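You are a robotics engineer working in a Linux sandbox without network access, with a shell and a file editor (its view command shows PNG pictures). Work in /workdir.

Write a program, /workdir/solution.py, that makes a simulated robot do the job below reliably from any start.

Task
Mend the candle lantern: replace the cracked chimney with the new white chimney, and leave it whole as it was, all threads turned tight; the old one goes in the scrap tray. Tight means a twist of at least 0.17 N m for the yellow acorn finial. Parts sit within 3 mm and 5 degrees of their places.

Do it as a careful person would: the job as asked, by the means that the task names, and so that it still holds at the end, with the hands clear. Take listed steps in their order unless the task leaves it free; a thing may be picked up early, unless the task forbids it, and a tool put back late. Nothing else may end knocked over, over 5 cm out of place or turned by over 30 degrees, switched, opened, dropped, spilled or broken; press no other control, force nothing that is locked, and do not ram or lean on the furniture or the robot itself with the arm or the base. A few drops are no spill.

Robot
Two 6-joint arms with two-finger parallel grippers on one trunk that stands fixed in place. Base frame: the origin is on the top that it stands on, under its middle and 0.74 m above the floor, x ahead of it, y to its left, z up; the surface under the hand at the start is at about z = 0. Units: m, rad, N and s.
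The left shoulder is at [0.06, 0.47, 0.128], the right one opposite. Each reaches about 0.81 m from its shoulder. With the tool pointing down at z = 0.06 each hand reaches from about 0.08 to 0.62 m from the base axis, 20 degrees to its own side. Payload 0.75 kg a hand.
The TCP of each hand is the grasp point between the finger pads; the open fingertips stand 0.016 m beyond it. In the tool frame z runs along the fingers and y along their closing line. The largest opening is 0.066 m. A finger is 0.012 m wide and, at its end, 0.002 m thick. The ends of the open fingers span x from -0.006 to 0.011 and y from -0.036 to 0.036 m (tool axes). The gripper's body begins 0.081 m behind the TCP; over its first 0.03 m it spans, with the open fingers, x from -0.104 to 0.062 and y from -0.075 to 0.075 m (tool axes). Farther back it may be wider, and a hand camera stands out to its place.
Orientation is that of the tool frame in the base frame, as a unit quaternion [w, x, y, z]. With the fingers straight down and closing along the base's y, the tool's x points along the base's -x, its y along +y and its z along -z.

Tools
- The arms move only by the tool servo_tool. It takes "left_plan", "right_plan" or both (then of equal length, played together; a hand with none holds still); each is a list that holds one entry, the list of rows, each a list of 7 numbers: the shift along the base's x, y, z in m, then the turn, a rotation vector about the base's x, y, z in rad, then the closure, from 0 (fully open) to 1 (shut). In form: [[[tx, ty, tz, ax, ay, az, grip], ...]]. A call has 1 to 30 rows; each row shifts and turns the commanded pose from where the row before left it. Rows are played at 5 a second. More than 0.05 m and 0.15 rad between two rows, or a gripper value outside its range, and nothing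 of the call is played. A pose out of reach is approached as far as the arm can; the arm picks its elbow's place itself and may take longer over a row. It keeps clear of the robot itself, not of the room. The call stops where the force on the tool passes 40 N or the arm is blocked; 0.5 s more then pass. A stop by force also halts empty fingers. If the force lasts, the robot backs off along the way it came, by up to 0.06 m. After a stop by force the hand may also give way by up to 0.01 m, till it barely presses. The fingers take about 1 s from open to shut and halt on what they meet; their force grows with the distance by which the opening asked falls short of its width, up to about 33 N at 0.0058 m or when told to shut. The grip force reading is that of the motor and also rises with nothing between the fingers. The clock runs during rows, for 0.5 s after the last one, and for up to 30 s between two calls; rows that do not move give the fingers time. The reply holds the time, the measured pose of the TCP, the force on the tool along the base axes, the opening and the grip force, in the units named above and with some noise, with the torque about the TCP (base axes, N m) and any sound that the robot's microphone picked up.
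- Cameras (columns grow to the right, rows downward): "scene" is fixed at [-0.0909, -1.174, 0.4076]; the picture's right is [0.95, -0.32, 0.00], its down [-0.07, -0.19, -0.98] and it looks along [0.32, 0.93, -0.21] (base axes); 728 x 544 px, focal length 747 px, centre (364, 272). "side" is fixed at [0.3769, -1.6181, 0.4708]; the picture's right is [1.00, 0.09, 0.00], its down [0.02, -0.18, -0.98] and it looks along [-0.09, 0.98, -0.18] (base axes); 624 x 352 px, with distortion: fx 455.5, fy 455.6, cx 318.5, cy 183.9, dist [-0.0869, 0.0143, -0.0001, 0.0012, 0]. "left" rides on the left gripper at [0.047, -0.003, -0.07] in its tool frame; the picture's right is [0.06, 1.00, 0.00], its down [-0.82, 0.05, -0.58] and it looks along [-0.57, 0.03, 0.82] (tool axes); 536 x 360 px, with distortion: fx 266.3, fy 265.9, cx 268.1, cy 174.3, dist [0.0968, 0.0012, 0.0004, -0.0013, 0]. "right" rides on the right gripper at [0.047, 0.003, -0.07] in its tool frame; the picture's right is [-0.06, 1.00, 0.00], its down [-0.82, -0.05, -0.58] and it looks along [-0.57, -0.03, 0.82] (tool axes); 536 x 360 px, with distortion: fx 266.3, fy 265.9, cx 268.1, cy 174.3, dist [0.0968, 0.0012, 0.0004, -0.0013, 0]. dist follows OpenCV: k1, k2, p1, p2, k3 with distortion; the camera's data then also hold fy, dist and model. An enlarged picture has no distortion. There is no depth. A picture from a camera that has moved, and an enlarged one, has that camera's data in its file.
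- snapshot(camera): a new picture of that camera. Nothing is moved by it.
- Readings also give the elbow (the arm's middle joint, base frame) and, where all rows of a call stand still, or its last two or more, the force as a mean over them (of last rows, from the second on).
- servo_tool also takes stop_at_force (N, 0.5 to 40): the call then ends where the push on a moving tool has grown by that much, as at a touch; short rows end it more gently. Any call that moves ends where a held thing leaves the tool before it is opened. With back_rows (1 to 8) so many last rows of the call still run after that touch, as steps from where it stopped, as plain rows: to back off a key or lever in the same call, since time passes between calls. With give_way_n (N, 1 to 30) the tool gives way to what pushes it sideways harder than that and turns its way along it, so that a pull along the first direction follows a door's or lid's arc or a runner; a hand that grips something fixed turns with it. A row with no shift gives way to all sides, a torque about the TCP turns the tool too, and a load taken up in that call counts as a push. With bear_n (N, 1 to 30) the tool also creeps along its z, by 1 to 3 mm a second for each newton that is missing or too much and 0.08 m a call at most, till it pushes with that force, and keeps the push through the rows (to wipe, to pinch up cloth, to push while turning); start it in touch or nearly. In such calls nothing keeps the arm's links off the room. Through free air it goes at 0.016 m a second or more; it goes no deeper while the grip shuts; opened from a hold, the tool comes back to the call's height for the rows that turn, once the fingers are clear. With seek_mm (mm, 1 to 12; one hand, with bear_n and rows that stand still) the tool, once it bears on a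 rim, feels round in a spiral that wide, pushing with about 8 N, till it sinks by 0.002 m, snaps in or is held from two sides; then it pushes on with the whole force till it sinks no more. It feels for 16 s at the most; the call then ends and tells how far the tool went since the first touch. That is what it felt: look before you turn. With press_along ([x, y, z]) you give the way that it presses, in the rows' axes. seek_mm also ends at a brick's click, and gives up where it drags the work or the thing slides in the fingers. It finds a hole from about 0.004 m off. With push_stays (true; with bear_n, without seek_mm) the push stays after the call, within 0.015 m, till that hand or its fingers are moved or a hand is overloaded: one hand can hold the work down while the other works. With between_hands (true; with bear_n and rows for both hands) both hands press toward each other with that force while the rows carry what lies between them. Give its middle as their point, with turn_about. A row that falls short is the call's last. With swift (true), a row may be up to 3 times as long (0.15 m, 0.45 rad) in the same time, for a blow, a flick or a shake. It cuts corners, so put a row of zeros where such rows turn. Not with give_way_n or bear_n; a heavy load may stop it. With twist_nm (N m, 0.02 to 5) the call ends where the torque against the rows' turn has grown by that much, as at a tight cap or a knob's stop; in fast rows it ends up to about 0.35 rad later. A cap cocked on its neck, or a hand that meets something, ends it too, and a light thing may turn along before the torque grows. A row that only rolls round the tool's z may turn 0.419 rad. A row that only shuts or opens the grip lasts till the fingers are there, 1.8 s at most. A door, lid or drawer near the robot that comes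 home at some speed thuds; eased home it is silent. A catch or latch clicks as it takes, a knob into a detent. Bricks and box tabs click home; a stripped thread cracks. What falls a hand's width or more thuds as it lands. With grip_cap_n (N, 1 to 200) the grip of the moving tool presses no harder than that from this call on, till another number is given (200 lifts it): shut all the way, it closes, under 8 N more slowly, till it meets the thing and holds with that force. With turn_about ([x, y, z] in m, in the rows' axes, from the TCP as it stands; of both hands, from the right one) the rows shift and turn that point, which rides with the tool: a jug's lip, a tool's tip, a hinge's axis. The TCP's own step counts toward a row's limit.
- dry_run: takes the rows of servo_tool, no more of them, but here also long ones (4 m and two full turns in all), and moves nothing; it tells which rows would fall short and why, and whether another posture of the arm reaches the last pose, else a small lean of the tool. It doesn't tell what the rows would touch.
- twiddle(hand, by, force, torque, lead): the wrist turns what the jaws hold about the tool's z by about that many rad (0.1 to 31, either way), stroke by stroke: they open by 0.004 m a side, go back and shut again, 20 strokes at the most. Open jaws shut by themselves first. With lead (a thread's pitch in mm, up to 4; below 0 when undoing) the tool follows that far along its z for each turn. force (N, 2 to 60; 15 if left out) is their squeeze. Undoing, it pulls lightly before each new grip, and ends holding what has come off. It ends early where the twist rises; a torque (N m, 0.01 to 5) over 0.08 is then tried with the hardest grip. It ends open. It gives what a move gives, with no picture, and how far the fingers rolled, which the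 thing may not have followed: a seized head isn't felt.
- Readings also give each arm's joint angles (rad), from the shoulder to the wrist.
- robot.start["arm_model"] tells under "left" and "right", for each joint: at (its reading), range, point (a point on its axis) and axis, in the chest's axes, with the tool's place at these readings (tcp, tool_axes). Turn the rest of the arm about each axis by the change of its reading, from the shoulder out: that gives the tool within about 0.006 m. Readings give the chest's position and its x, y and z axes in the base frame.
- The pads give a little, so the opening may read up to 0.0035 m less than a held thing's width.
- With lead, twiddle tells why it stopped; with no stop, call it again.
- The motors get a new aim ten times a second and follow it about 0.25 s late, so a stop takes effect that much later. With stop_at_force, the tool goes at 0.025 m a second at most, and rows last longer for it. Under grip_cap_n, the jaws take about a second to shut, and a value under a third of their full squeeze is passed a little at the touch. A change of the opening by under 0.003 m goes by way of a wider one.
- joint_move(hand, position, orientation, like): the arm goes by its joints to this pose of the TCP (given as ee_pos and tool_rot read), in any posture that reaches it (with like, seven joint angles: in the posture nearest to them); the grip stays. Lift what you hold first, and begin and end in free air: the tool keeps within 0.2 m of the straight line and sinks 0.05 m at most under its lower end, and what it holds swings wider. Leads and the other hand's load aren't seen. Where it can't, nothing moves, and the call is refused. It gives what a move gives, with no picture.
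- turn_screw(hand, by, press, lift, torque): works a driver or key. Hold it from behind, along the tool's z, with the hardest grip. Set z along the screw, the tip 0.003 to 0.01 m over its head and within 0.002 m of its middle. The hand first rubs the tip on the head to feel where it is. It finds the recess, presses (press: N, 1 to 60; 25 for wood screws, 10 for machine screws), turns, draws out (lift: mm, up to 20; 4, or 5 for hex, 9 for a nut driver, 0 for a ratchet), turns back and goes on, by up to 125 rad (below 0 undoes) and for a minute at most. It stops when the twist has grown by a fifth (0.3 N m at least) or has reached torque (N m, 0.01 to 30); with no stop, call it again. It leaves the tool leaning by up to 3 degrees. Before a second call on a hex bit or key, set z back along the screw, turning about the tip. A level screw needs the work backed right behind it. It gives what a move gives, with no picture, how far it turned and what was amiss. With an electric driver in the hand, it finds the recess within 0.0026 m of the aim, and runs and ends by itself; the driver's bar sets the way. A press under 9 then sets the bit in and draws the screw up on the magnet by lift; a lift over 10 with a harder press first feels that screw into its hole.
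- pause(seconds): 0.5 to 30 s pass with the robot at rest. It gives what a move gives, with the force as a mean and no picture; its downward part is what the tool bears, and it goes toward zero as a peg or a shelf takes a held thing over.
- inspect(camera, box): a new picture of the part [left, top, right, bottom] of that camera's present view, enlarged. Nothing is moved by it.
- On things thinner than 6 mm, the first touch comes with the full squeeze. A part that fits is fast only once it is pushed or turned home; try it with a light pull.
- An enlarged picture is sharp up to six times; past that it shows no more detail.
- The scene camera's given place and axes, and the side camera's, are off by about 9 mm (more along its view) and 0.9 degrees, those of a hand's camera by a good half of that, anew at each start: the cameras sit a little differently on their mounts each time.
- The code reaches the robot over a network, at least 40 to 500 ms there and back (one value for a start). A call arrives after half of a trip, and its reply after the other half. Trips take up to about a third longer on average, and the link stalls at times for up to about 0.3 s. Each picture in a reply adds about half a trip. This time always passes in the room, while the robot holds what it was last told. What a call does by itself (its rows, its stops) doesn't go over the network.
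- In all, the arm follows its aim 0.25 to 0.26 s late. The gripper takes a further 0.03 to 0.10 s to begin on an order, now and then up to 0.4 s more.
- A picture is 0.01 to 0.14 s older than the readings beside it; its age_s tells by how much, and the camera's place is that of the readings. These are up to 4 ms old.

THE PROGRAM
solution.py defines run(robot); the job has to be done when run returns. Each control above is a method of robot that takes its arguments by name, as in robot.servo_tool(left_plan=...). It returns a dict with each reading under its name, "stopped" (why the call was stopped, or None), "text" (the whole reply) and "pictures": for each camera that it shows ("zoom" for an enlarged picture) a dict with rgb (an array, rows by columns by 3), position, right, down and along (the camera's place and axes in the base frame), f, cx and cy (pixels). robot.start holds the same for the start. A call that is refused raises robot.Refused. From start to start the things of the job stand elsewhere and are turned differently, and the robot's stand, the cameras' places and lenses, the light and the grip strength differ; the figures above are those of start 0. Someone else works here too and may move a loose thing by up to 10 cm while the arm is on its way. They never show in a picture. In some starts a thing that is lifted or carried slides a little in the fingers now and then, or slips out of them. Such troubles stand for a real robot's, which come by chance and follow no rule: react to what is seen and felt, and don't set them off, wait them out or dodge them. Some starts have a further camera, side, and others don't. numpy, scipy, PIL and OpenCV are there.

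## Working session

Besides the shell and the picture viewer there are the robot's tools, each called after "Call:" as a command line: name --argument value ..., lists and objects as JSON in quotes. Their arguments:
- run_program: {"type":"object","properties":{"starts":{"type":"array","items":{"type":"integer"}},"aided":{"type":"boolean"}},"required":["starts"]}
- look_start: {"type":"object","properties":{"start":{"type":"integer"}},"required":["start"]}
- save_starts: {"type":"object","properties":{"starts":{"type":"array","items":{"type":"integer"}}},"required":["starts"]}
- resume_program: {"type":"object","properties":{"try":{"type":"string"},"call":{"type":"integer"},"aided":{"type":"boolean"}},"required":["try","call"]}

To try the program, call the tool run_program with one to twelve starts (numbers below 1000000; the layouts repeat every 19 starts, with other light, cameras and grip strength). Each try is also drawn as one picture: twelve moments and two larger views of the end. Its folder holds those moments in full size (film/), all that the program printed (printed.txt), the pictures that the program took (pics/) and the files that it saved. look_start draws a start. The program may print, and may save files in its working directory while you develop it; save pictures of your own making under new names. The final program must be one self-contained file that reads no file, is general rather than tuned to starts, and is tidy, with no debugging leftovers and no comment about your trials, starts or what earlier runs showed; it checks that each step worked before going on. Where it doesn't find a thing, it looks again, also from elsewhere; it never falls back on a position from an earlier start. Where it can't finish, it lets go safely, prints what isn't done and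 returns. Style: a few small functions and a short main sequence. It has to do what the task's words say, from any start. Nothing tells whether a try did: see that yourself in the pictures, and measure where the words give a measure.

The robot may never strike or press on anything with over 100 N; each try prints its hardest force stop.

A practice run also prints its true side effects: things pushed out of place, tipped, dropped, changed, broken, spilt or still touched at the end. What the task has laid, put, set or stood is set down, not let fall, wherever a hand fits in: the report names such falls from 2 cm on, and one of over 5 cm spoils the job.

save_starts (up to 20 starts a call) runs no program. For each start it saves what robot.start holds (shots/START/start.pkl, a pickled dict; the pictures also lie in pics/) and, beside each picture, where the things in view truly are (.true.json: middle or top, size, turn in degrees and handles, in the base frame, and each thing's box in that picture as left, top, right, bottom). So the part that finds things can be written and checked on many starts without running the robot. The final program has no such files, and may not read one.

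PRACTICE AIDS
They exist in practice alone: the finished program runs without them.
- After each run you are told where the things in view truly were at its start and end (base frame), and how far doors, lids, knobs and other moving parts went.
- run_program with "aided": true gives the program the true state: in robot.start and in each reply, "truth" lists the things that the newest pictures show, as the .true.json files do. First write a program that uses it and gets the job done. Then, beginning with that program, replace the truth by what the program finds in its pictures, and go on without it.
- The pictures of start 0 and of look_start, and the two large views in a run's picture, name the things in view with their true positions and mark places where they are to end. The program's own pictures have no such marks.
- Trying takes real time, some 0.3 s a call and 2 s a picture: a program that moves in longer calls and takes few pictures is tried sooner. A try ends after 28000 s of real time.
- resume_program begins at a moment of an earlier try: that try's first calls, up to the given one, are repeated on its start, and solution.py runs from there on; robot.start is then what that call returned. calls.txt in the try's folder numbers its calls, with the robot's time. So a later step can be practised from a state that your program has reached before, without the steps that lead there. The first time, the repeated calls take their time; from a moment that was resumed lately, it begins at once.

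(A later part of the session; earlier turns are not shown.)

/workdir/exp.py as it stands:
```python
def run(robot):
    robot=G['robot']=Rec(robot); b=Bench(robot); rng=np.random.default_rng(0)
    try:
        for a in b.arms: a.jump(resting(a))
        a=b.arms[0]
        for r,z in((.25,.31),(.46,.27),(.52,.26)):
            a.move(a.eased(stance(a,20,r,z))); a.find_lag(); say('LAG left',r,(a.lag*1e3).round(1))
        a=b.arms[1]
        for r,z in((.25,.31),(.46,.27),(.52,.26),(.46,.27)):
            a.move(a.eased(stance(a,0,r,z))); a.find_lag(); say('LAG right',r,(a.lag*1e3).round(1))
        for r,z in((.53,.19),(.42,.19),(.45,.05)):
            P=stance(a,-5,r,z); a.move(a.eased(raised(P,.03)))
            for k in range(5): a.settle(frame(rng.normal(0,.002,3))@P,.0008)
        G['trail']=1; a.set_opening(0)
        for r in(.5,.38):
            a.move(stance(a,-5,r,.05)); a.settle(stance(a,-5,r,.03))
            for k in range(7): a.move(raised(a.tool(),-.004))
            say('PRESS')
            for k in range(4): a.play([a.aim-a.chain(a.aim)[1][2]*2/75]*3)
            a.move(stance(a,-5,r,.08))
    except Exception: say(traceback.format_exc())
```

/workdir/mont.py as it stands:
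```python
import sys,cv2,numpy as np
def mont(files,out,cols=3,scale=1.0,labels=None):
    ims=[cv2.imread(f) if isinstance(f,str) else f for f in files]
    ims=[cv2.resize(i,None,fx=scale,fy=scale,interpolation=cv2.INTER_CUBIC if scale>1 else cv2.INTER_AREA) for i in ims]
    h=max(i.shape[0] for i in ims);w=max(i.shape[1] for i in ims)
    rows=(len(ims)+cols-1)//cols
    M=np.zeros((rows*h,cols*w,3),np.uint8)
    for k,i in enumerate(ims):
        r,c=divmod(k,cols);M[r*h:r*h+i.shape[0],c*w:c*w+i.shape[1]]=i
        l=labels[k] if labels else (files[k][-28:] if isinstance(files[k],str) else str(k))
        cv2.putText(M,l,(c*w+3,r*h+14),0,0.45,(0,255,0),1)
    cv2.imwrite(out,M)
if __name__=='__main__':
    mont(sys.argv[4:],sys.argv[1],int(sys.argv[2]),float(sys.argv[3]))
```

```bash
cd /workdir && ls && wc -l core.py job.py dev.py exp.py off.py && cat core.py
```

```text
base.py
cal.pkl
core.py
core_v1.py
dev.py
exp.py
job.py
kin.py
mk.sh
mont.py
off.py
pics
plot.py
prof.py
r.py
runs
shots
solution.py
start0
t1.py
t10.py
t11.py
t12.py
t13.py
t14.py
t15.py
t16.py
t17.py
t18.py
t19.py
t2.py
t3.py
t4.py
t5.py
t6.py
t7.py
t8.py
t9.py
tl.py
v
vis.py
  581 core.py
  361 job.py
   84 dev.py
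   21 exp.py
   22 off.py
 1069 total
import copy
import warnings
from dataclasses import dataclass

import cv2
import numpy as np
from numpy.linalg import inv, norm
from scipy import ndimage
from scipy.optimize import least_squares
from scipy.spatial import ConvexHull
from scipy.spatial.transform import Rotation


class Trouble(Exception):
    """A step did not work."""


# ---------------------------------------------------------------- geometry

def frame(shift=(0, 0, 0), turn=(0, 0, 0)):
    pose = np.eye(4)
    pose[:3, :3] = Rotation.from_rotvec(turn).as_matrix()
    pose[:3, 3] = shift
    return pose


def from_axes(place, axes):
    return frame(place, Rotation.from_matrix(np.transpose(axes)).as_rotvec())


def apply(pose, points):
    return np.asarray(points) @ pose[:3, :3].T + pose[:3, 3]


def turn_of(pose):
    return Rotation.from_matrix(pose[:3, :3]).as_rotvec()


def twist(pose):
    return np.r_[pose[:3, 3], turn_of(pose)]


def gap(goal, pose):
    """Shift and turn, in the base's axes, from one pose to another."""
    return np.r_[goal[:3, 3] - pose[:3, 3], turn_of(goal @ inv(pose))]


def raised(pose, by):
    return frame([0, 0, by]) @ pose


def heading(vector):
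    return np.arctan2(vector[1], vector[0])


def unit(angle):
    return np.array([np.cos(angle), np.sin(angle), 0.0])


def wrap(angle):
    return (angle + np.pi) % (2 * np.pi) - np.pi


def upright(place, yaw=0.0):
    return frame(place, [0, 0, yaw])


def downward(place, yaw, lean=0.0):
    """Tool pose with the fingers down, the camera facing along yaw and the tips leaning that way."""
    return upright(place, yaw) @ frame(turn=[0, np.pi - lean, 0])


# ---------------------------------------------------------------- shapes

class Solid:
    """A convex piece of a thing; colour names the picture channel in which it stands out."""

    def __init__(self, points, colour=None, weight=1.0):
        hull = ConvexHull(points)
        self.points = points[hull.vertices]
        self.planes = np.unique(hull.equations.round(6), axis=0)
        self.colour, self.weight = colour, weight

    def hides(self, eye, points):
        height = self.planes[:, :3] @ eye + self.planes[:, 3] + 2e-4
        slope = (points - eye) @ self.planes[:, :3].T
        cut = -height / np.where(abs(slope) < 1e-12, 1e-12, slope)
        enter = np.where(slope < 0, cut, 0).max(1)
        leave = np.where(slope >= 0, cut, 1).min(1)
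        return np.maximum(enter, 0) < np.minimum(leave, 1)


def lathe(profile, colour=None, at=(0, 0, 0), sides=48, weight=1.0):
    """A turned piece from its (radius, height) pairs in mm."""
    angles = np.arange(sides) * 2 * np.pi / sides
    rings = [np.c_[r * np.cos(angles), r * np.sin(angles), np.full(sides, z)] for r, z in profile]
    return Solid(np.vstack(rings) / 1000 + at, colour, weight)


def shifted(model, by):
    return [Solid(solid.points + by, solid.colour, solid.weight) for solid in model]


def ring_shape():
    round_ring, round_wire = np.meshgrid(np.arange(20) * np.pi / 10, np.arange(12) * np.pi / 6)
    radius = 17 + 3 * np.cos(round_wire)
    points = [radius * np.cos(round_ring), 3 * np.sin(round_wire), 58 + radius * np.sin(round_ring)]
    return Solid(np.reshape(points, (3, -1)).T / 1000, 'copper', 0.5)


def finger_shapes(width, margin=0.0):
    """Both fingers in the tool frame; with a margin they are padded and include the knuckles."""
    corners = np.array([[9.3, 0, 14.6], [9.3, 2, 14.6], [-0.6, 0, 14.6], [-0.6, 2, 14.6],
                        [22.8, 6.27, -52], [22.8, 30.9, -52], [-24.6, 6.27, -52], [-24.6, 30.9, -52]])
    pieces = [corners / 1000]
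    if margin:
        steps = np.vstack([np.eye(3), -np.eye(3)]) * margin
        pieces = [(pieces[0][:, None] + steps).reshape(-1, 3),
                  np.array([[x, y, z] for x, z in ((19, -36), (30, -49), (36, -62), (0, -62))
                            for y in (4, 40)]) / 1000]
    return [Solid((piece + [0, width / 2, 0]) * [1, side, 1], 'dark')
            for piece in pieces for side in (1, -1)]


def around(radius, degrees, height):
    return radius * unit(np.radians(degrees)) + [0, 0, height]


POSTS = [around(0.062, angle, 0) for angle in (90, 210, 330)]
ROOF_SEAT, ROOF_TOP, CHIMNEY_SEAT = (np.array([0, 0, height]) for height in (0.150, 0.160, 0.024))
FINIAL = [lathe([(11.5, 1.2), (12.35, 2), (12.35, 17.5), (8.9, 25.5), (2, 30.8)], 'yellow', sides=24)]
ROOF = [lathe([(78, 0), (78, 10)], 'dark', sides=96), lathe([(27, 10), (25, 18), (7, 38)], 'copper'), ring_shape()]
STAND = [lathe([(82, 0), (82, 14), (74, 24)], 'dark', sides=96)]
CHIMNEY = [lathe([(28, 0), (28, 124)], 'light'), lathe([(24.6, 124.3), (24.6, 124.4)], 'dark')]

WHOLE_PROBES = ([('yellow', around(62, a, 176), around(55, a + 60, 160)) for a in (90, 210, 330)] * 2
                + [('copper', around(0, 0, 172), around(55, a, 160)) for a in (30, 150, 270)])
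CHIMNEY_PROBES = ([('light', around(24, a, z), around(36, a, z)) for a in (90, 270) for z in (30, 60, 90)]
                  + [('light', around(28, a, 112), around(8, a, 124)) for a in (135, 180, 225)]
                  + [('light', around(28, 180, 12), around(38, 180, 0))])
FINIAL_PROBES = [('yellow', around(6, a, 15), around(26, a, 15)) for a in range(0, 360, 60)]
ROOF_PROBES = ([('copper', around(10, a, 22), around(50, a, 10)) for a in (90, 180, 270)]
               + [('dark', around(68, a, 10), around(92, a, 5)) for a in range(0, 360, 60)])


# ---------------------------------------------------------------- pictures

MIX = {'dark': [-1 / 3] * 3, 'light': [1 / 3] * 3, 'yellow': [0.5, 0.5, -1], 'copper': [1, -0.5, -0.5]}
CONTRAST = {'dark': 0.4, 'light': 0.3, 'yellow': 0.8, 'copper': 0.35}


class Picture:
    def __init__(self, data):
        self.rgb = data['rgb'].astype(np.float32)
        self.focal = np.array([data['f'], data.get('fy', data['f'])])
        self.centre = np.array([data['cx'], data['cy']]) - 0.5
        self.dist = np.array(data.get('dist', np.zeros(5)), float)
        self.pose = from_axes(data['position'], [data['right'], data['down'], data['along']])
        self.blockers = []

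    def channel(self, colour, rgb=None):
        return (self.rgb if rgb is None else rgb) @ np.float32(MIX[colour])

    def project(self, points):
        """Pixels of points given in the base frame."""
        local = (points - self.pose[:3, 3]) @ self.pose[:3, :3]
        depth = np.maximum(local[..., 2], 1e-3)
        x, y = local[..., 0] / depth, local[..., 1] / depth
        k1, k2, p1, p2, k3 = self.dist
        r2 = np.minimum(x * x + y * y, 2.5)
        k = 1 + r2 * (k1 + r2 * (k2 + r2 * k3))
        bent = [x * k + 2 * p1 * x * y + p2 * (r2 + 2 * x * x), y * k + p1 * (r2 + 2 * y * y) + 2 * p2 * x * y]
        return np.stack(bent, -1) * self.focal + self.centre

    def inside(self, pixels, margin=3):
        return ((pixels >= margin) & (pixels < np.array(self.rgb.shape[1::-1]) - margin)).all(-1)

    def logs(self, blockers=()):
        """Logarithms of the colours; not a number where the hand, its load or a blocker is seen."""
        mask = np.zeros(self.rgb.shape[:2], np.uint8)
        for solid, pose in [*self.blockers, *blockers]:
            pixels = outline(self, solid, pose)[1]
            if len(pixels):
                cv2.fillPoly(mask, [pixels.clip(-3000, 3000).round().astype(np.int32)], 1)
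        return np.where(mask[..., None], np.nan, np.log(cv2.GaussianBlur(self.rgb, (0, 0), 1) + 10))

    def sample(self, pixels):
        return cv2.remap(self.rgb, pixels.astype(np.float32), None, cv2.INTER_LINEAR,
                         borderMode=cv2.BORDER_REPLICATE)


def outline(picture, solid, pose):
    """Evenly spaced points of a solid's outline: its own coordinates, pixels and outward normals."""
    local = apply(inv(picture.pose) @ pose, solid.points)
    if local[:, 2].min() < 0.003:
        return np.zeros((0, 3)), np.zeros((0, 2)), np.zeros((0, 2))
    flat = local[:, :2] / local[:, 2:] * picture.focal
    hull = cv2.convexHull(flat.astype(np.float32), returnPoints=False)[:, 0]
    hull = np.r_[hull, hull[0]]
    run = np.r_[0, np.cumsum(norm(np.diff(flat[hull], axis=0), axis=1))]
    count = int(np.clip(run[-1] / 4, 12, 400))
    stops = (np.arange(count) + 0.5) * run[-1] / count
    side = np.searchsorted(run, stops) - 1
    share = ((stops - run[side]) / (run[side + 1] - run[side]))[:, None]
    first, last = hull[side], hull[side + 1]
    share = share / local[last, 2:] / (share / local[last, 2:] + (1 - share) / local[first, 2:])
    along = solid.points[last] - solid.points[first]
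    points = solid.points[first] + share * along
    pixels = picture.project(apply(pose, points))
    tangent = picture.project(apply(pose, points + 1e-3 * along)) - pixels
    return points, pixels, tangent[:, ::-1] * [1, -1] / (norm(tangent, axis=1)[:, None] + 1e-15)


def visible_outline(picture, model, pose, blockers=()):
    """The outlines of a model's coloured solids, as far as nothing known hides them."""
    others = [(solid, pose) for solid in model] + list(blockers) + picture.blockers
    for solid in model:
        if solid.colour:
            points, pixels, normals = outline(picture, solid, pose)
            seen = picture.inside(pixels)
            for other, its_pose in others:
                if (other is not solid or its_pose is not pose) and seen.any():
                    back = inv(its_pose)
                    seen[seen] = ~other.hides(apply(back, picture.pose[:3, 3]), apply(back @ pose, points[seen]))
            if seen.any():
                yield solid, points[seen], pixels[seen], normals[seen]


def nearest_edges(picture, colour, pixels, normals, reach):
    """For each outline point, how far along its normal the best edge lies, and how strong it is."""
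    steps = np.arange(-reach - 2, reach + 2.01, 0.5)
    lines = pixels[:, None] + normals[:, None] * steps[:, None]
    aside = normals[:, None, ::-1] * [1, -1]
    values = picture.channel(colour, sum(picture.sample(lines + aside * k) for k in (-1, 0, 1)) / 3)
    fall, steps = values[:, :-4] - values[:, 4:], steps[2:-2]
    before, peak, after = fall[:, :-2], fall[:, 1:-1], fall[:, 2:]
    merit = peak * (peak >= before) * (peak > after) * np.exp(-0.5 * (steps[1:-1] / reach) ** 2)
    best = np.arange(len(pixels)), merit.argmax(1)
    bend = np.minimum(before[best] - 2 * peak[best] + after[best], -1e-6)
    found = merit[best] > 3
    offset = steps[1:-1][best[1]] + 0.25 * (before[best] - after[best]) / bend
    return np.where(found, offset, 0), np.where(found, peak[best], 0)


def fit(picture, model, prior, spread, reach=12, blockers=(), start=None):
    """Pull a model onto the picture's edges. Gives its pose and the share of its outline that matches."""
    pose = prior if start is None else start
    stiffness = np.diag(1 / np.square(spread))
    nudges = [frame(step[:3], step[3:]) for step in np.eye(6) * 1e-6]
    for reach in [r for r in (40, 28, 18, 12, 8, 5, 3, 2, 2) if r <= reach]:
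        matches = []
        for solid, points, pixels, normals in visible_outline(picture, model, pose, blockers):
            offset, strength = nearest_edges(picture, solid.colour, pixels, normals, reach)
            matches.append((points, pixels + normals * offset[:, None], normals,
                            np.minimum(strength / 15, 1) * solid.weight))
        if sum(len(match[0]) for match in matches) < 10:
            return pose, 0.0
        points, goals, normals, weights = map(np.concatenate, zip(*matches))
        for _ in range(4):
            pixels = picture.project(apply(pose, points))
            misses = ((goals - pixels) * normals).sum(1)
            slopes = np.array([((picture.project(apply(pose @ nudge, points)) - pixels) * normals).sum(1)
                               for nudge in nudges]) / 1e-6
            trust = weights / (1 + (4 * misses / reach) ** 2) ** 2 / (reach / 2) ** 2
            step = np.linalg.solve((slopes * trust) @ slopes.T + stiffness,
                                   slopes @ (trust * misses) - stiffness @ twist(inv(prior) @ pose))
            pose = pose @ frame(step[:3], step[3:])
    return pose, np.mean((weights > 0) & (abs(misses) < 1))


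def likely_poses(picture, probes, places, turns=None, count=3):
    """The few standing poses, out of these places, at which the probes answer best.

    A probe is a colour, a point of that colour and a point beside it (mm). The probes are tried
    at each of the turns, or else turned to face the camera."""
    places = places[picture.inside(picture.project(places + probes[0][1] / 1000), -40)]
    if not len(places):
        return []
    away = heading((places - picture.pose[:3, 3]).T)
    yaws = away[None] if turns is None else turns[:, None] + 0 * away
    logs = picture.logs()
    scores = np.zeros(yaws.shape)
    for colour, *pair in probes:
        shade = picture.channel(colour, logs)
        values = []
        for x, y, z in np.array(pair) / 1000:
            turned = (x + 1j * y) * np.exp(1j * yaws)
            pixels = picture.project(places + np.stack([turned.real, turned.imag, z + 0 * yaws], -1))
            values.append(cv2.remap(shade, pixels.astype(np.float32), None, cv2.INTER_NEAREST, borderValue=np.nan))
        scores += np.nan_to_num(np.clip((values[0] - values[1]) / CONTRAST[colour], -1, 1)) / len(probes)
    found = []
    while len(found) < count and scores.max() > 0.35:
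        turn, best = np.unravel_index(scores.argmax(), scores.shape)
        found.append(upright(places[best], yaws[turn, best]))
        scores[:, norm(places - places[best], axis=1) < 0.02] = 0
    return found


# ---------------------------------------------------------------- the table from above

CELL = 0.004
CELLS = np.stack(np.meshgrid(np.arange(-0.04, 0.66, CELL), np.arange(-0.58, 0.58, CELL), 0, indexing='ij'), -1)[:, :, 0]


def top_view(pictures, blockers):
    """For each cell, how much lighter and how much more coloured than the bare table it looks."""
    layers = []
    for picture in pictures:
        pixels = picture.project(CELLS + [0, 0, 0.02]).astype(np.float32)
        layer = cv2.remap(picture.logs(blockers), pixels, None, cv2.INTER_NEAREST, borderValue=[np.nan] * 3)
        layer[norm((CELLS - picture.pose[:3, 3])[..., :2], axis=-1) > 0.5] = np.nan
        layers.append(layer)
    layers = np.array(layers)
    with warnings.catch_warnings():
        warnings.simplefilter('ignore')
        for _ in range(3):
            layers -= np.nanmedian(layers - np.nanmedian(layers, 0), (1, 2), keepdims=True)
        merged = np.nanmedian(layers, 0)
    merged -= np.nanmedian(merged, (0, 1))
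    return merged.mean(-1), np.ptp(merged, axis=-1)


def free_room(light, colour):
    """For each cell, how far the bare table is seen to extend round it."""
    plain = ndimage.median_filter((light > -0.4) & (light < 0.42) & (colour < 0.12), 3)
    even = ndimage.morphological_gradient(ndimage.median_filter(np.nan_to_num(light), 3), 3) < 0.25
    return ndimage.distance_transform_edt(np.pad(plain & even, 1))[1:-1, 1:-1] * CELL


def tray_pose(light, colour, wanted):
    """Pose of the best grey rectangle with dark walls among the wanted cells, if there is one."""
    def mean(values, mask):
        total, seen = (cv2.filter2D(np.float32(image), -1, np.float32(mask / mask.sum()), borderType=0)
                       for image in (np.nan_to_num(values), np.isfinite(light)))
        return total / np.maximum(seen, 0.7)
    shade = np.clip(-light / 0.5, 0, 1) * (colour < 0.25)
    floor = (colour < 0.25) & (light > -0.8) & (light < 0)
    steps, yaws, scores = np.arange(-34, 35) * CELL, np.radians(np.arange(0, 180, 6)), []
    for yaw in yaws:
        local = (steps[:, None] + 1j * steps) * np.exp(-1j * yaw)
        beyond = np.maximum(abs(local.real) - 0.060, abs(local.imag) - 0.080)
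        walls = mean(shade, abs(beyond + 0.005) < 0.007) - mean(shade, abs(beyond - 0.020) < 0.008)
        scores.append(walls * mean(floor, beyond < -0.022) * wanted)
    turn, row, column = np.unravel_index(np.argmax(scores), np.shape(scores))
    return upright(CELLS[row, column], yaws[turn]) if np.max(scores) > 0.4 else None


# ---------------------------------------------------------------- arms

JOINTS = [0, 1, 3, 4, 5, 6]
OFFSET_SPREAD = np.array([0.02, 0.005, 0.008, 0.04, 0.04, 0.04])
WIDEST = 0.066
WRIST, REACH = 0.2, 0.598       # from the grasp point to the wrist, and at most from there to the shoulder
CRUISE = 0.265                  # height at which the empty hand clears everything


class Arm:
    """One arm, with the joint offsets and camera mount that turn its readings into true poses."""

    def __init__(self, robot, name):
        self.robot, self.name, self.state = robot, name, robot.start
        model = robot.start['arm_model'][name]
        chest = from_axes(robot.start['chest position'], robot.start['chest axes'])
        self.home_angles = np.array(model['at'])[JOINTS]
        self.limits = np.array(model['range'])[JOINTS]
        self.pivots = apply(chest, np.array(model['point'])[JOINTS])
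        self.axes = np.array(model['axis'])[JOINTS] @ chest[:3, :3].T
        self.home_tool = chest @ from_axes(model['tcp'], model['tool_axes'])
        self.shoulder = self.pivots[1]
        self.mount = inv(self.home_tool) @ Picture(robot.start['pictures'][name]).pose
        self.offsets, self.lag, self.slack, self.closure = np.zeros(6), np.zeros(6), np.zeros(6), 0.0
        self.aim = self.angles()
        self.sense = np.sign(self.axes[5] @ self.home_tool[:3, 2])
        self.load, self.grip = None, np.eye(4)

    def chain(self, angles):
        """Tool pose and Jacobian at these joint angles."""
        pose, pivots, axes = np.eye(4), [], []
        for pivot, axis, angle in zip(self.pivots, self.axes, angles - self.home_angles):
            pivots.append(apply(pose, pivot))
            axes.append(pose[:3, :3] @ axis)
            pose = pose @ frame(pivot, axis * angle) @ frame(-pivot)
        pose = pose @ self.home_tool
        return pose, np.c_[np.cross(axes, pose[:3, 3] - pivots), axes].T

    def solve(self, goal, angles):
        for _ in range(40):
            pose, jacobian = self.chain(angles)
            error = gap(goal, pose)
            if abs(error).max() < 1e-5:
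                break
            step = np.linalg.solve(jacobian.T @ jacobian + 1e-5 * np.eye(6), jacobian.T @ error)
            angles = angles + step / max(1, abs(step).max() / 0.4)
        return angles

    def reading(self, key):
        return np.array(self.state[f'{self.name}_{key}'])

    def angles(self):
        """The joint readings, refined by the finer reading of the tool's place."""
        coarse = self.reading('joint angles')[JOINTS]
        pose, jacobian = self.chain(coarse)
        slopes = jacobian[:3]
        return coarse + slopes.T @ np.linalg.solve(slopes @ slopes.T + 0.002 * np.eye(3),
                                                   self.reading('ee_pos') - pose[:3, 3])

    def tool(self):
        return self.chain(self.angles() + self.offsets)[0]

    def call(self, control, **arguments):
        self.state = getattr(self.robot, control)(**arguments)
        return self.state

    def play(self, path, **options):
        """Lead the commanded joint angles along a path. Gives the reason if it was stopped."""
        for first in range(0, len(path), 30):
            part = path[first:first + 30]
            poses = [self.chain(angles)[0] for angles in [self.aim, *part]]
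            rows = [[*map(float, gap(new, old)), self.closure] for old, new in zip(poses, poses[1:])]
            before, trail, dragged = self.angles(), self.aim - self.angles(), self.slack
            for step in np.diff([self.aim, *part], axis=0):
                dragged = np.clip(dragged + step, -self.lag, self.lag)
            stopped = self.call('servo_tool', **{self.name + '_plan': [rows]}, **options)['stopped']
            self.aim = self.angles() if stopped else part[-1]
            stuck = np.clip(self.slack + self.aim - self.angles() - trail, -self.lag, self.lag)
            self.slack = np.where(abs(self.angles() - before) > 0.003, dragged, stuck)
            if self.load and self.reading('grip_width') < self.load.width - 0.004:
                lost = self.let_go()
                raise Trouble(f'the {lost.name} slipped from the {self.name} hand')
            if stopped and 'twist_nm' not in options:
                raise Trouble(f'the {self.name} arm was stopped: {stopped}')
            if stopped:
                return stopped

    def jump(self, goal):
        """Go through free air by the joints; the commanded pose is known exactly from then on."""
        self.aim = self.posture(goal)
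        self.call('joint_move', hand=self.name, position=goal[:3, 3].tolist(),
                  orientation=np.roll(Rotation.from_rotvec(turn_of(goal)).as_quat(), 1).tolist(),
                  like=np.insert(self.aim, 2, 0).tolist())

    def posture(self, goal):
        """True joint angles for a tool pose, with the elbow up and the wrist unwound."""
        away = self.bearing(goal[:3, 3])
        seed = [self.sense * away, 0.2, 1.0, 0, 1.7, self.sense * wrap(away - heading(-goal[:, 0]))]
        angles = self.solve(goal, np.array(seed))
        angles[5] = wrap(angles[5])
        return angles

    def distance(self, place):
        return norm((place - self.shoulder)[..., :2], axis=-1)

    def bearing(self, place):
        return heading(place - self.shoulder)

    def reaches(self, goal):
        return (norm(apply(goal, [0, 0, -WRIST]) - self.shoulder) <= REACH
                and self.posture(goal)[4] < self.limits[4, 1] - 0.15)

    def eased(self, pose):
        """Tool pose that brings the load, or the empty hand, there: leaning outward as far as reach needs."""
        place = pose[:3, 3]
        for lean in np.radians(np.arange(50)):
            goal = frame(place, lean * unit(self.bearing(place) - np.pi / 2)) @ frame(-place) @ pose @ inv(self.grip)
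            if self.reaches(goal):
                return goal
        raise Trouble(f'a place is out of the {self.name} arm\'s reach')

    def held(self):
        return self.tool() @ self.grip

    def move(self, goal, pace=0.03):
        """One straight move towards a true pose, with each joint's dead band taken up first."""
        wanted = self.posture(goal) - self.offsets - self.angles()
        push = np.clip(wanted / 0.002, -1, 1)
        taut = self.aim + abs(push) * (np.sign(push) * self.lag * 0.9 - self.slack)
        start, end = self.chain(taut)[0][:3, 3], self.chain(taut + wanted)[0][:3, 3]
        count = int(max(norm(end - start) / pace, abs(wanted).sum() / 0.13)) + 1
        path = list(np.linspace(taut, taut + wanted, count + 1))
        if norm(end - start) > 0.06:
            path = [self.solve(frame(place, turn_of(self.chain(angles)[0])), angles)
                    for place, angles in zip(np.linspace(start, end, count + 1), path)]
        self.play(path + path[-1:])

    def find_lag(self):
        """Half of each joint's dead band, from how it trails its command to and fro."""
        trails = []
        for way in (1, -1):
            self.play([self.aim + way * step * np.array([1, -1, 1, 1, -1, 1]) for step in (0.02, 0.04, 0.05, 0.05)])
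            trails.append(self.aim - self.angles())
        self.lag, self.slack = abs(trails[0] - trails[1]) / 2, (trails[1] - trails[0]) / 2

    def roll(self, by, rise=0.0, pace=0.4, **options):
        """Turn the last joint alone, while the hand rises evenly."""
        end = self.solve(raised(self.chain(self.aim)[0], rise), self.aim) + [0, 0, 0, 0, 0, self.sense * by]
        return self.play(list(np.linspace(self.aim, end, int(abs(by) / pace) + 2)[1:]), **options)

    def settle(self, goal, within=0.0007, tries=6):
        for _ in range(tries):
            error = gap(goal, self.tool())
            if norm(error[:2]) < within and abs(error[2]) < 2 * within and norm(error[3:]) < 0.012:
                return True
            self.move(goal)
        return False

    def rise(self, height):
        """Go straight up till the load, or the empty hand, is at that height."""
        start = self.held()
        climb = height - start[2, 3]
        for by in np.linspace(0, climb, int(climb / 0.07) + 2)[1:] if climb > 0.008 else []:
            self.move(self.eased(raised(start, by)))

    def travel(self, pose):
        """Go up and across till the load, or the empty hand, is high above that pose."""
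        height = max(self.load.cruise if self.load else CRUISE, pose[2, 3])
        goal = self.eased(raised(pose, height - pose[2, 3]))
        error = gap(goal, self.tool())
        if norm(error[:3]) > 0.01 or norm(error[3:]) > 0.05:
            self.rise(height)
            self.move(goal)

    def let_go(self):
        thing = self.load
        thing.pose, self.load, self.grip = self.held(), None, np.eye(4)
        self.set_opening(thing.opening)
        return thing

    def open_wide(self):
        if self.closure:
            self.set_opening(WIDEST)

    def set_opening(self, width):
        self.closure = float(np.clip(1 - width / WIDEST, 0, 1))
        self.play([self.aim])
        return float(self.reading('grip_width'))

    def look(self, box=None):
        reply = self.robot.inspect(camera=self.name, box=box) if box else self.robot.snapshot(camera=self.name)
        picture = Picture(next(iter(reply['pictures'].values())))
        picture.angles, picture.opening = self.angles(), self.reading('grip_width')
        self.place_camera(picture)
        if self.load:
            picture.blockers += [(solid, self.held()) for solid in self.load.model]
        return picture

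    def place_camera(self, picture):
        tool = self.chain(picture.angles + self.offsets)[0]
        picture.pose = tool @ self.mount
        picture.blockers = [(solid, tool) for solid in finger_shapes(picture.opening, 0.0015)]

    def find_mount(self, pictures):
        """Where the camera sits on the hand, from the outline of the open fingers."""
        merged = copy.copy(pictures[0])
        brightest = np.max([picture.rgb for picture in pictures], 0)
        merged.rgb = np.maximum(brightest, 0.5 * np.percentile(brightest, 75)).astype(np.float32)
        merged.pose, merged.blockers = np.eye(4), []
        fingers, prior = finger_shapes(self.reading('grip_width')), inv(self.mount)
        fits = [fit(merged, fingers, prior, [0.01] * 6, 28, start=frame([0, 0, shift]) @ prior)
                for shift in (0, -0.008, 0.008, -0.016, 0.016)]
        pose, quality = max(fits, key=lambda found: found[1])
        self.mount = inv(pose)
        return quality


def find_offsets(arms, sightings, lantern):
    """Both arms' joint offsets from sightings (arm, joint angles, pose in the camera) of the lantern.

    Gives the lantern's pose and the worst miss, in units of a sighting's usual error."""
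    def misses(values):
        offsets = dict(zip(arms, values[3:].reshape(-1, 6)))
        roof = upright([*values[:2], 0], values[2]) @ frame(ROOF_TOP)
        rows = [offset / OFFSET_SPREAD for offset in offsets.values()]
        for arm, angles, seen in sightings:
            pose = arm.chain(angles + offsets[arm])[0] @ arm.mount @ seen
            rows.append(gap(pose @ frame(ROOF_TOP), roof) / ([0.0006] * 3 + [0.005] * 3))
        return np.concatenate(rows)
    first = np.r_[lantern[:2, 3], heading(lantern[:, 0]), np.zeros(6 * len(arms))]
    result = least_squares(misses, first, x_scale=0.01, loss='soft_l1')
    for arm, offset in zip(arms, result.x[3:].reshape(-1, 6)):
        arm.offsets = offset
    return upright([*result.x[:2], 0], result.x[2]), abs(result.fun).max()
```

```bash
cd /workdir && cat job.py
```

```text
# ---------------------------------------------------------------- the things

@dataclass(eq=False)
class Thing:
    name: str
    model: list
    probes: list
    radius: float
    height: float
    hold: float = 0.0           # height of the grasp point above its foot
    width: float = 0.0          # what the fingers close on
    opening: float = WIDEST     # how far they open round it
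    cruise: float = 0.19        # height of its foot while it is carried
    round: bool = True
    seat: np.ndarray = None     # its place in the lantern
    mounted: bool = False
    pose: np.ndarray = None

    @property
    def place(self):
        return self.pose[:3, 3]

    @property
    def yaw(self):
        return heading(self.pose[:, 0])

    def hull(self):
        return lathe([(self.radius * 1000 + 8, z) for z in (0, self.height * 1000)]), self.pose


class Bench:
    """The arms, the things on the table and the free room between them."""

    def __init__(self, robot):
        self.arms = [Arm(robot, 'left'), Arm(robot, 'right')]
        self.lantern = Thing('lantern', [], WHOLE_PROBES, 0.082, 0.229, 0.230, 0.006, 0.03, 0.008, False)
        self.roof = Thing('roof', ROOF, ROOF_PROBES, 0.078, 0.079, 0.080, 0.006, 0.03, 0.19, False, ROOF_SEAT)
        self.old, self.new = (Thing(name, CHIMNEY, CHIMNEY_PROBES, 0.028, 0.124, 0.111, 0.056, seat=CHIMNEY_SEAT)
                              for name in ('cracked chimney', 'white chimney'))
        self.finials = [Thing('finial', FINIAL, FINIAL_PROBES, 0.0125, 0.031, 0.024, 0.0245, 0.036, 0.245,
                              seat=post + ROOF_TOP) for post in POSTS]
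        self.tray = Thing('scrap tray', [], [], 0.1, 0.03)
        self.parts = [self.roof, self.old, self.new, *self.finials]
        self.room = None
        for part in [self.roof, self.old, *self.finials]:
            self.set_mounted(part, True)

    def set_mounted(self, part, mounted):
        part.mounted = mounted
        self.lantern.model = STAND + [solid for part in self.parts if part.mounted and part.model is not CHIMNEY
                                      for solid in shifted(part.model, part.seat)]

    def seat(self, part):
        return self.lantern.pose @ frame(part.seat)

    def standing(self, but=None):
        """The known things that stand on the table."""
        busy = [but, *(arm.load for arm in self.arms)]
        return [thing for thing in [self.lantern, self.tray, *self.parts]
                if thing.pose is not None and not thing.mounted and thing not in busy]

    def arm_for(self, *places):
        """The arm that best reaches all these places; the other one gets out of its way."""
        arm = min(self.arms, key=lambda arm: max(arm.distance(place) for place in places))
        for other in self.arms:
            if other is not arm:
                other.travel(resting(other))
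        return arm


# ---------------------------------------------------------------- looking

def stance(arm, degrees, radius, height, facing=None):
    """Tool pose at a bearing inward from straight ahead and a radius from the shoulder."""
    place = arm.shoulder * [1, 1, 0] + around(radius, arm.sense * degrees, height)
    return downward(place, arm.sense * np.radians(degrees if facing is None else facing))


def resting(arm):
    return stance(arm, 0, 0.25, 0.31)


def viewpoint(arm, place, back=0.06, swing=0.0, height=CRUISE):
    """Tool pose that faces a place from nearer the shoulder, swung aside round it."""
    radius = np.clip(arm.distance(place) - back, 0.24, 0.46)
    spot = arm.shoulder * [1, 1, 0] + radius * unit(arm.bearing(place) + arm.sense * swing) + [0, 0, height]
    facing = heading(place - spot) if norm((place - spot)[:2]) > 0.04 else arm.bearing(place)
    return downward(spot, facing)


def sweep(arm):
    pictures = []
    for degrees, facing in ((0, 100), (10, 10), (45, 45), (80, 80)):
        arm.travel(stance(arm, degrees, 0.24, 0.30, facing))
        pictures.append(arm.look())
    return pictures


def whole_lantern(picture, lantern):
    """For each of its three ways round, the lantern's best pose in a picture and how well it matches."""
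    def refit(guess):
        return fit(picture, lantern.model, guess, [0.02] * 3 + [0.06, 0.06, 0.2], 18)
    guesses = likely_poses(picture, WHOLE_PROBES, CELLS[::2, ::2].reshape(-1, 3), np.radians(np.arange(0, 120, 12)), 2)
    pose, quality = max(map(refit, guesses), key=lambda found: found[1], default=(None, 0))
    return [refit(pose @ upright([0, 0, 0], turn * 2 * np.pi / 3)) for turn in range(3)] if quality > 0.5 else []


def survey(bench):
    """Look over the table with both hands, calibrate them on the lantern and map the free room."""
    lantern, pictures, sightings = bench.lantern, [], []
    for arm in bench.arms:
        arm.jump(resting(arm))
    for arm in bench.arms:
        wide = sweep(arm)
        if arm.find_mount(wide) < 0.7:
            raise Trouble(f'the {arm.name} camera does not show its fingers clearly')
        found = []
        for picture in wide:
            arm.place_camera(picture)
            found += whole_lantern(picture, lantern)
        if found:
            lantern.pose = max(found, key=lambda pair: pair[1])[0]
        if lantern.pose is None:
            raise Trouble('the lantern is not to be seen')
        pictures += [(arm, picture) for picture in wide]
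        for back, swing, height in ((0.05, 0, 0.27), (0.11, 0.1, 0.29), (0.11, -0.35, 0.28)):
            arm.travel(viewpoint(arm, lantern.place, back, swing, height))
            picture = arm.look()
            pictures.append((arm, picture))
            found = whole_lantern(picture, lantern)
            if found:
                sightings.append((arm, picture, found))
        arm.travel(resting(arm))
    calibrate(bench, sightings)
    for arm, picture in pictures:
        arm.place_camera(picture)
    chart(bench, [picture for _, picture in pictures])


def calibrate(bench, sightings):
    def nearest(found, yaw):
        return min(found, key=lambda pair: abs(wrap(heading(pair[0][:, 0]) - yaw)))
    if any(sum(seen[0] is arm for seen in sightings) < 2 for arm in bench.arms):
        raise Trouble('the lantern was not seen well enough')
    yaw = max((heading(pose[:, 0]) for pose, _ in sightings[0][2]),
              key=lambda yaw: sum(nearest(found, yaw)[1] for _, _, found in sightings))
    relative = [(arm, picture.angles, inv(picture.pose) @ nearest(found, yaw)[0]) for arm, picture, found in sightings]
    bench.lantern.pose, miss = find_offsets(bench.arms, relative, upright(bench.lantern.place, yaw))
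    if miss > 8:
        raise Trouble('the views of the lantern disagree')


def chart(bench, pictures):
    """Find the white chimney, the tray and the free room in the survey's pictures."""
    places = CELLS[norm(CELLS - bench.lantern.place, axis=-1) > 0.1][::2]
    found = [fit(picture, CHIMNEY, guess, [0.01, 0.01, 0.002, 0.004, 0.004, 0.1])
             for picture in pictures for guess in likely_poses(picture, CHIMNEY_PROBES, places, count=1)]
    pose, quality = max(found, key=lambda pair: pair[1], default=(None, 0))
    if quality < 0.6:
        raise Trouble('the white chimney is not to be seen')
    bench.new.pose = upright(pose[:3, 3] * [1, 1, 0])
    view = top_view(pictures, [bench.lantern.hull(), bench.new.hull()])
    bench.room, bench.tray.pose = free_room(*view), tray_pose(*view, True)
    if bench.tray.pose is None:
        raise Trouble('the scrap tray is not to be seen')


STANDING = [0.01, 0.01, 0.003, 0.006, 0.006, 0.1]


def recognise(bench, picture, thing):
    """Find a thing in a picture: where it was, or else anywhere near. True if it is found."""
    others = [other for other in bench.standing(thing) if other is not bench.tray]
    blockers = [(solid, other.pose) for other in others for solid in other.model]
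    pose, quality = fit(picture, thing.model, level(thing.pose), STANDING, 12, blockers)
    if quality < 0.6:
        places = CELLS[norm((CELLS - thing.place)[..., :2], axis=-1) < 0.15] + thing.place * [0, 0, 1]
        for other in others:
            places = places[norm((places - other.place)[:, :2], axis=1) > other.radius]
        turns = [0] if thing.round else np.radians([0, -20, 20, -40, 40])
        found = [fit(picture, thing.model, upright(guess[:3, 3], thing.yaw + turn), STANDING, 12, blockers)
                 for guess in likely_poses(picture, thing.probes, places) for turn in turns]
        pose, quality = max(found, key=lambda pair: pair[1], default=(None, 0))
    if quality >= 0.6:
        thing.pose = pose
    return quality >= 0.6


def level(pose):
    return upright(pose[:3, 3], heading(pose[:, 0]))


def locate(bench, arm, thing):
    """Look for a thing from above its last place, then from other sides."""
    if not arm.load:
        arm.open_wide()
    for back, swing in ((0.06, 0), (0.14, 0.3), (0.14, -0.3), (-0.03, 0.15), (0.2, 0)):
        arm.travel(viewpoint(arm, thing.place, back, swing) @ arm.grip)
        if recognise(bench, arm.look(), thing):
            return
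    raise Trouble(f'the {thing.name} is not to be seen')


def refine(arm, thing):
    """Measure a thing anew from close by."""
    pose, quality = fit(arm.look(), thing.model, level(thing.pose), [0.004, 0.004, 0.003, 0.005, 0.005, 0.05])
    if quality < 0.6:
        raise Trouble(f'the {thing.name} is not where it was')
    thing.pose = pose


def measure_grip(arm):
    """See how the load lies in the fingers."""
    picture, thing = arm.look(), arm.load
    arm.place_camera(picture)
    pivot = frame([0, 0, thing.hold])
    spread = [0.003, 0.003, 0.003, 0.05, 0.05, 1e-4 if thing.round else 0.05]
    pose, quality = fit(picture, shifted(thing.model, -pivot[:3, 3]), arm.held() @ pivot, spread, 18)
    if quality < 0.5:
        raise Trouble(f'the {thing.name} does not lie in the fingers as it should')
    arm.grip = inv(arm.tool()) @ pose @ inv(pivot)


# ---------------------------------------------------------------- picking and placing

def facing(bench, arm, part, place):
    """Pose of a part at a place, turned to the arm as it is in its seat."""
    seat = bench.seat(part)
    return upright(place, heading(seat[:, 0]) + arm.bearing(place) - arm.bearing(seat[:3, 3]))


def grip_for(bench, arm, part):
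    """The tool's pose in a part's frame: across the ring or between the posts, leaning as reach needs."""
    seat = bench.seat(part) if part.seat is not None else part.pose
    away = arm.bearing(seat[:3, 3]) - heading(seat[:, 0])
    first, step, draw = ((away, 1, 0) if part.model is FINIAL else
                         (np.pi / 6, np.pi / 3, 0.06) if part.model is CHIMNEY else (0, np.pi, 0.025))
    yaw = first + step * np.round((away - first) / step)
    for lean in np.radians(np.arange(0, 21, 2)):
        hold = downward([0, 0, part.hold], yaw, lean) @ frame([-0.003 * (not part.round), 0, 0])
        if arm.reaches(raised(seat, draw) @ hold) and arm.reaches(raised(part.pose, 0.02) @ hold):
            break
    return hold


def approach(arm, thing, hold):
    """Bring the open fingers down round a thing that was just seen."""
    above = thing.height - thing.hold + 0.024
    arm.travel(level(thing.pose) @ hold)
    arm.move(arm.eased(raised(level(thing.pose) @ hold, above)))
    refine(arm, thing)
    arm.set_opening(thing.opening)
    arm.settle(arm.eased(raised(level(thing.pose) @ hold, above)), 0.0015)
    arm.settle(level(thing.pose) @ hold, 0.001)


def close_on(arm, thing):
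    if abs(arm.set_opening(0) - thing.width) > 0.004:
        arm.set_opening(thing.opening)
        raise Trouble(f'the fingers missed the {thing.name}')
    arm.load, arm.grip = thing, inv(arm.tool()) @ thing.pose


def pick(bench, arm, part):
    """Take a part from its seat or from the table, and lift it clear."""
    locate(bench, arm, bench.lantern if part.mounted else part)
    if part.mounted:
        part.pose = bench.seat(part)
    elif part.round:
        part.pose = facing(bench, arm, part, part.place)
    approach(arm, part, grip_for(bench, arm, part))
    close_on(arm, part)
    arm.move(arm.eased(raised(arm.held(), 0.025)), 0.005)
    bench.set_mounted(part, False)
    arm.rise(part.cruise)
    measure_grip(arm)


def lower(arm, goal, start=0.005):
    """Lower the load on a pose till it rests. Gives how much higher than that pose it stands."""
    arm.settle(arm.eased(raised(goal, start)))
    while arm.held()[2, 3] > goal[2, 3] - 0.012:
        before = arm.held()[2, 3]
        arm.move(arm.eased(raised(goal, before - goal[2, 3] - 0.004)))
        if before - arm.held()[2, 3] < 0.002:
            return arm.held()[2, 3] - goal[2, 3]
    raise Trouble(f'the {arm.load.name} found nothing to stand on')


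def set_down(arm, goal):
    arm.travel(goal)
    arm.move(arm.eased(raised(goal, 0.04)))
    measure_grip(arm)
    if lower(arm, goal, 0.008) > 0.006:
        raise Trouble(f'something is in the way of the {arm.load.name}')
    arm.let_go()
    arm.rise(CRUISE)


def free_place(bench, arm, part):
    """The nearest place on the table with room for a part and for the hand round it."""
    margin = bench.room - max(part.radius + 0.015, 0.06)
    for other in bench.standing(part):
        beside = 0.115 if other.height > part.hold + 0.06 else max(part.radius + 0.015, 0.045)
        margin = np.minimum(margin, norm((CELLS - other.place)[..., :2], axis=-1) - other.radius - beside)
    margin = np.minimum(margin, norm(CELLS, axis=-1) - 0.15)
    margin = np.minimum(margin, 0.14 - abs(arm.distance(CELLS) - 0.39))
    score = np.minimum(margin, 0.02) - 0.02 * norm((CELLS - arm.held()[:3, 3])[..., :2], axis=-1)
    best = np.unravel_index(score.argmax(), score.shape)
    if margin[best] < -0.02:
        raise Trouble(f'there is no room for the {part.name}')
    return CELLS[best]


def park(bench, arm):
    part = arm.load
    place = free_place(bench, arm, part)
    yaw = heading(arm.held()[:, 0]) + arm.bearing(place) - arm.bearing(arm.held()[:3, 3])
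    if part.round:
        yaw = arm.bearing(place) - heading(-inv(arm.grip)[:, 0])
    set_down(arm, upright(place, yaw))


# ---------------------------------------------------------------- threads

STROKE = 5.8


def wrist_wound(arm, finial, way):
    """Tool pose at a finial from which the wrist can turn a whole stroke: way 1 screws on, -1 off."""
    return downward(finial.place + [0, 0, finial.hold], arm.bearing(finial.place) + way * STROKE / 2)


def regrip(arm, finial, way):
    """Open, wind the wrist back, centre the fingers on the finial again and close."""
    if arm.load:
        arm.let_go()
    arm.roll(-way * STROKE / 2 - arm.sense * (arm.aim[5] + arm.offsets[5]))
    refine(arm, finial)
    arm.settle(wrist_wound(arm, finial, way), 0.001)
    close_on(arm, finial)


def unscrew(bench, finial):
    arm = bench.arm_for(bench.seat(finial)[:3, 3])
    locate(bench, arm, bench.lantern)
    finial.pose = bench.seat(finial)
    approach(arm, finial, grip_for(bench, arm, finial))
    regrip(arm, finial, -1)
    seated = finial.place[2]
    for _ in range(10):
        loose = finial.place[2] - seated > 0.0062
        arm.roll(-STROKE, 0.0006)
        if loose:
            break
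        regrip(arm, finial, -1)
    arm.move(arm.eased(raised(arm.held(), 0.012)), 0.004)
    bench.set_mounted(finial, False)
    park(bench, arm)
```

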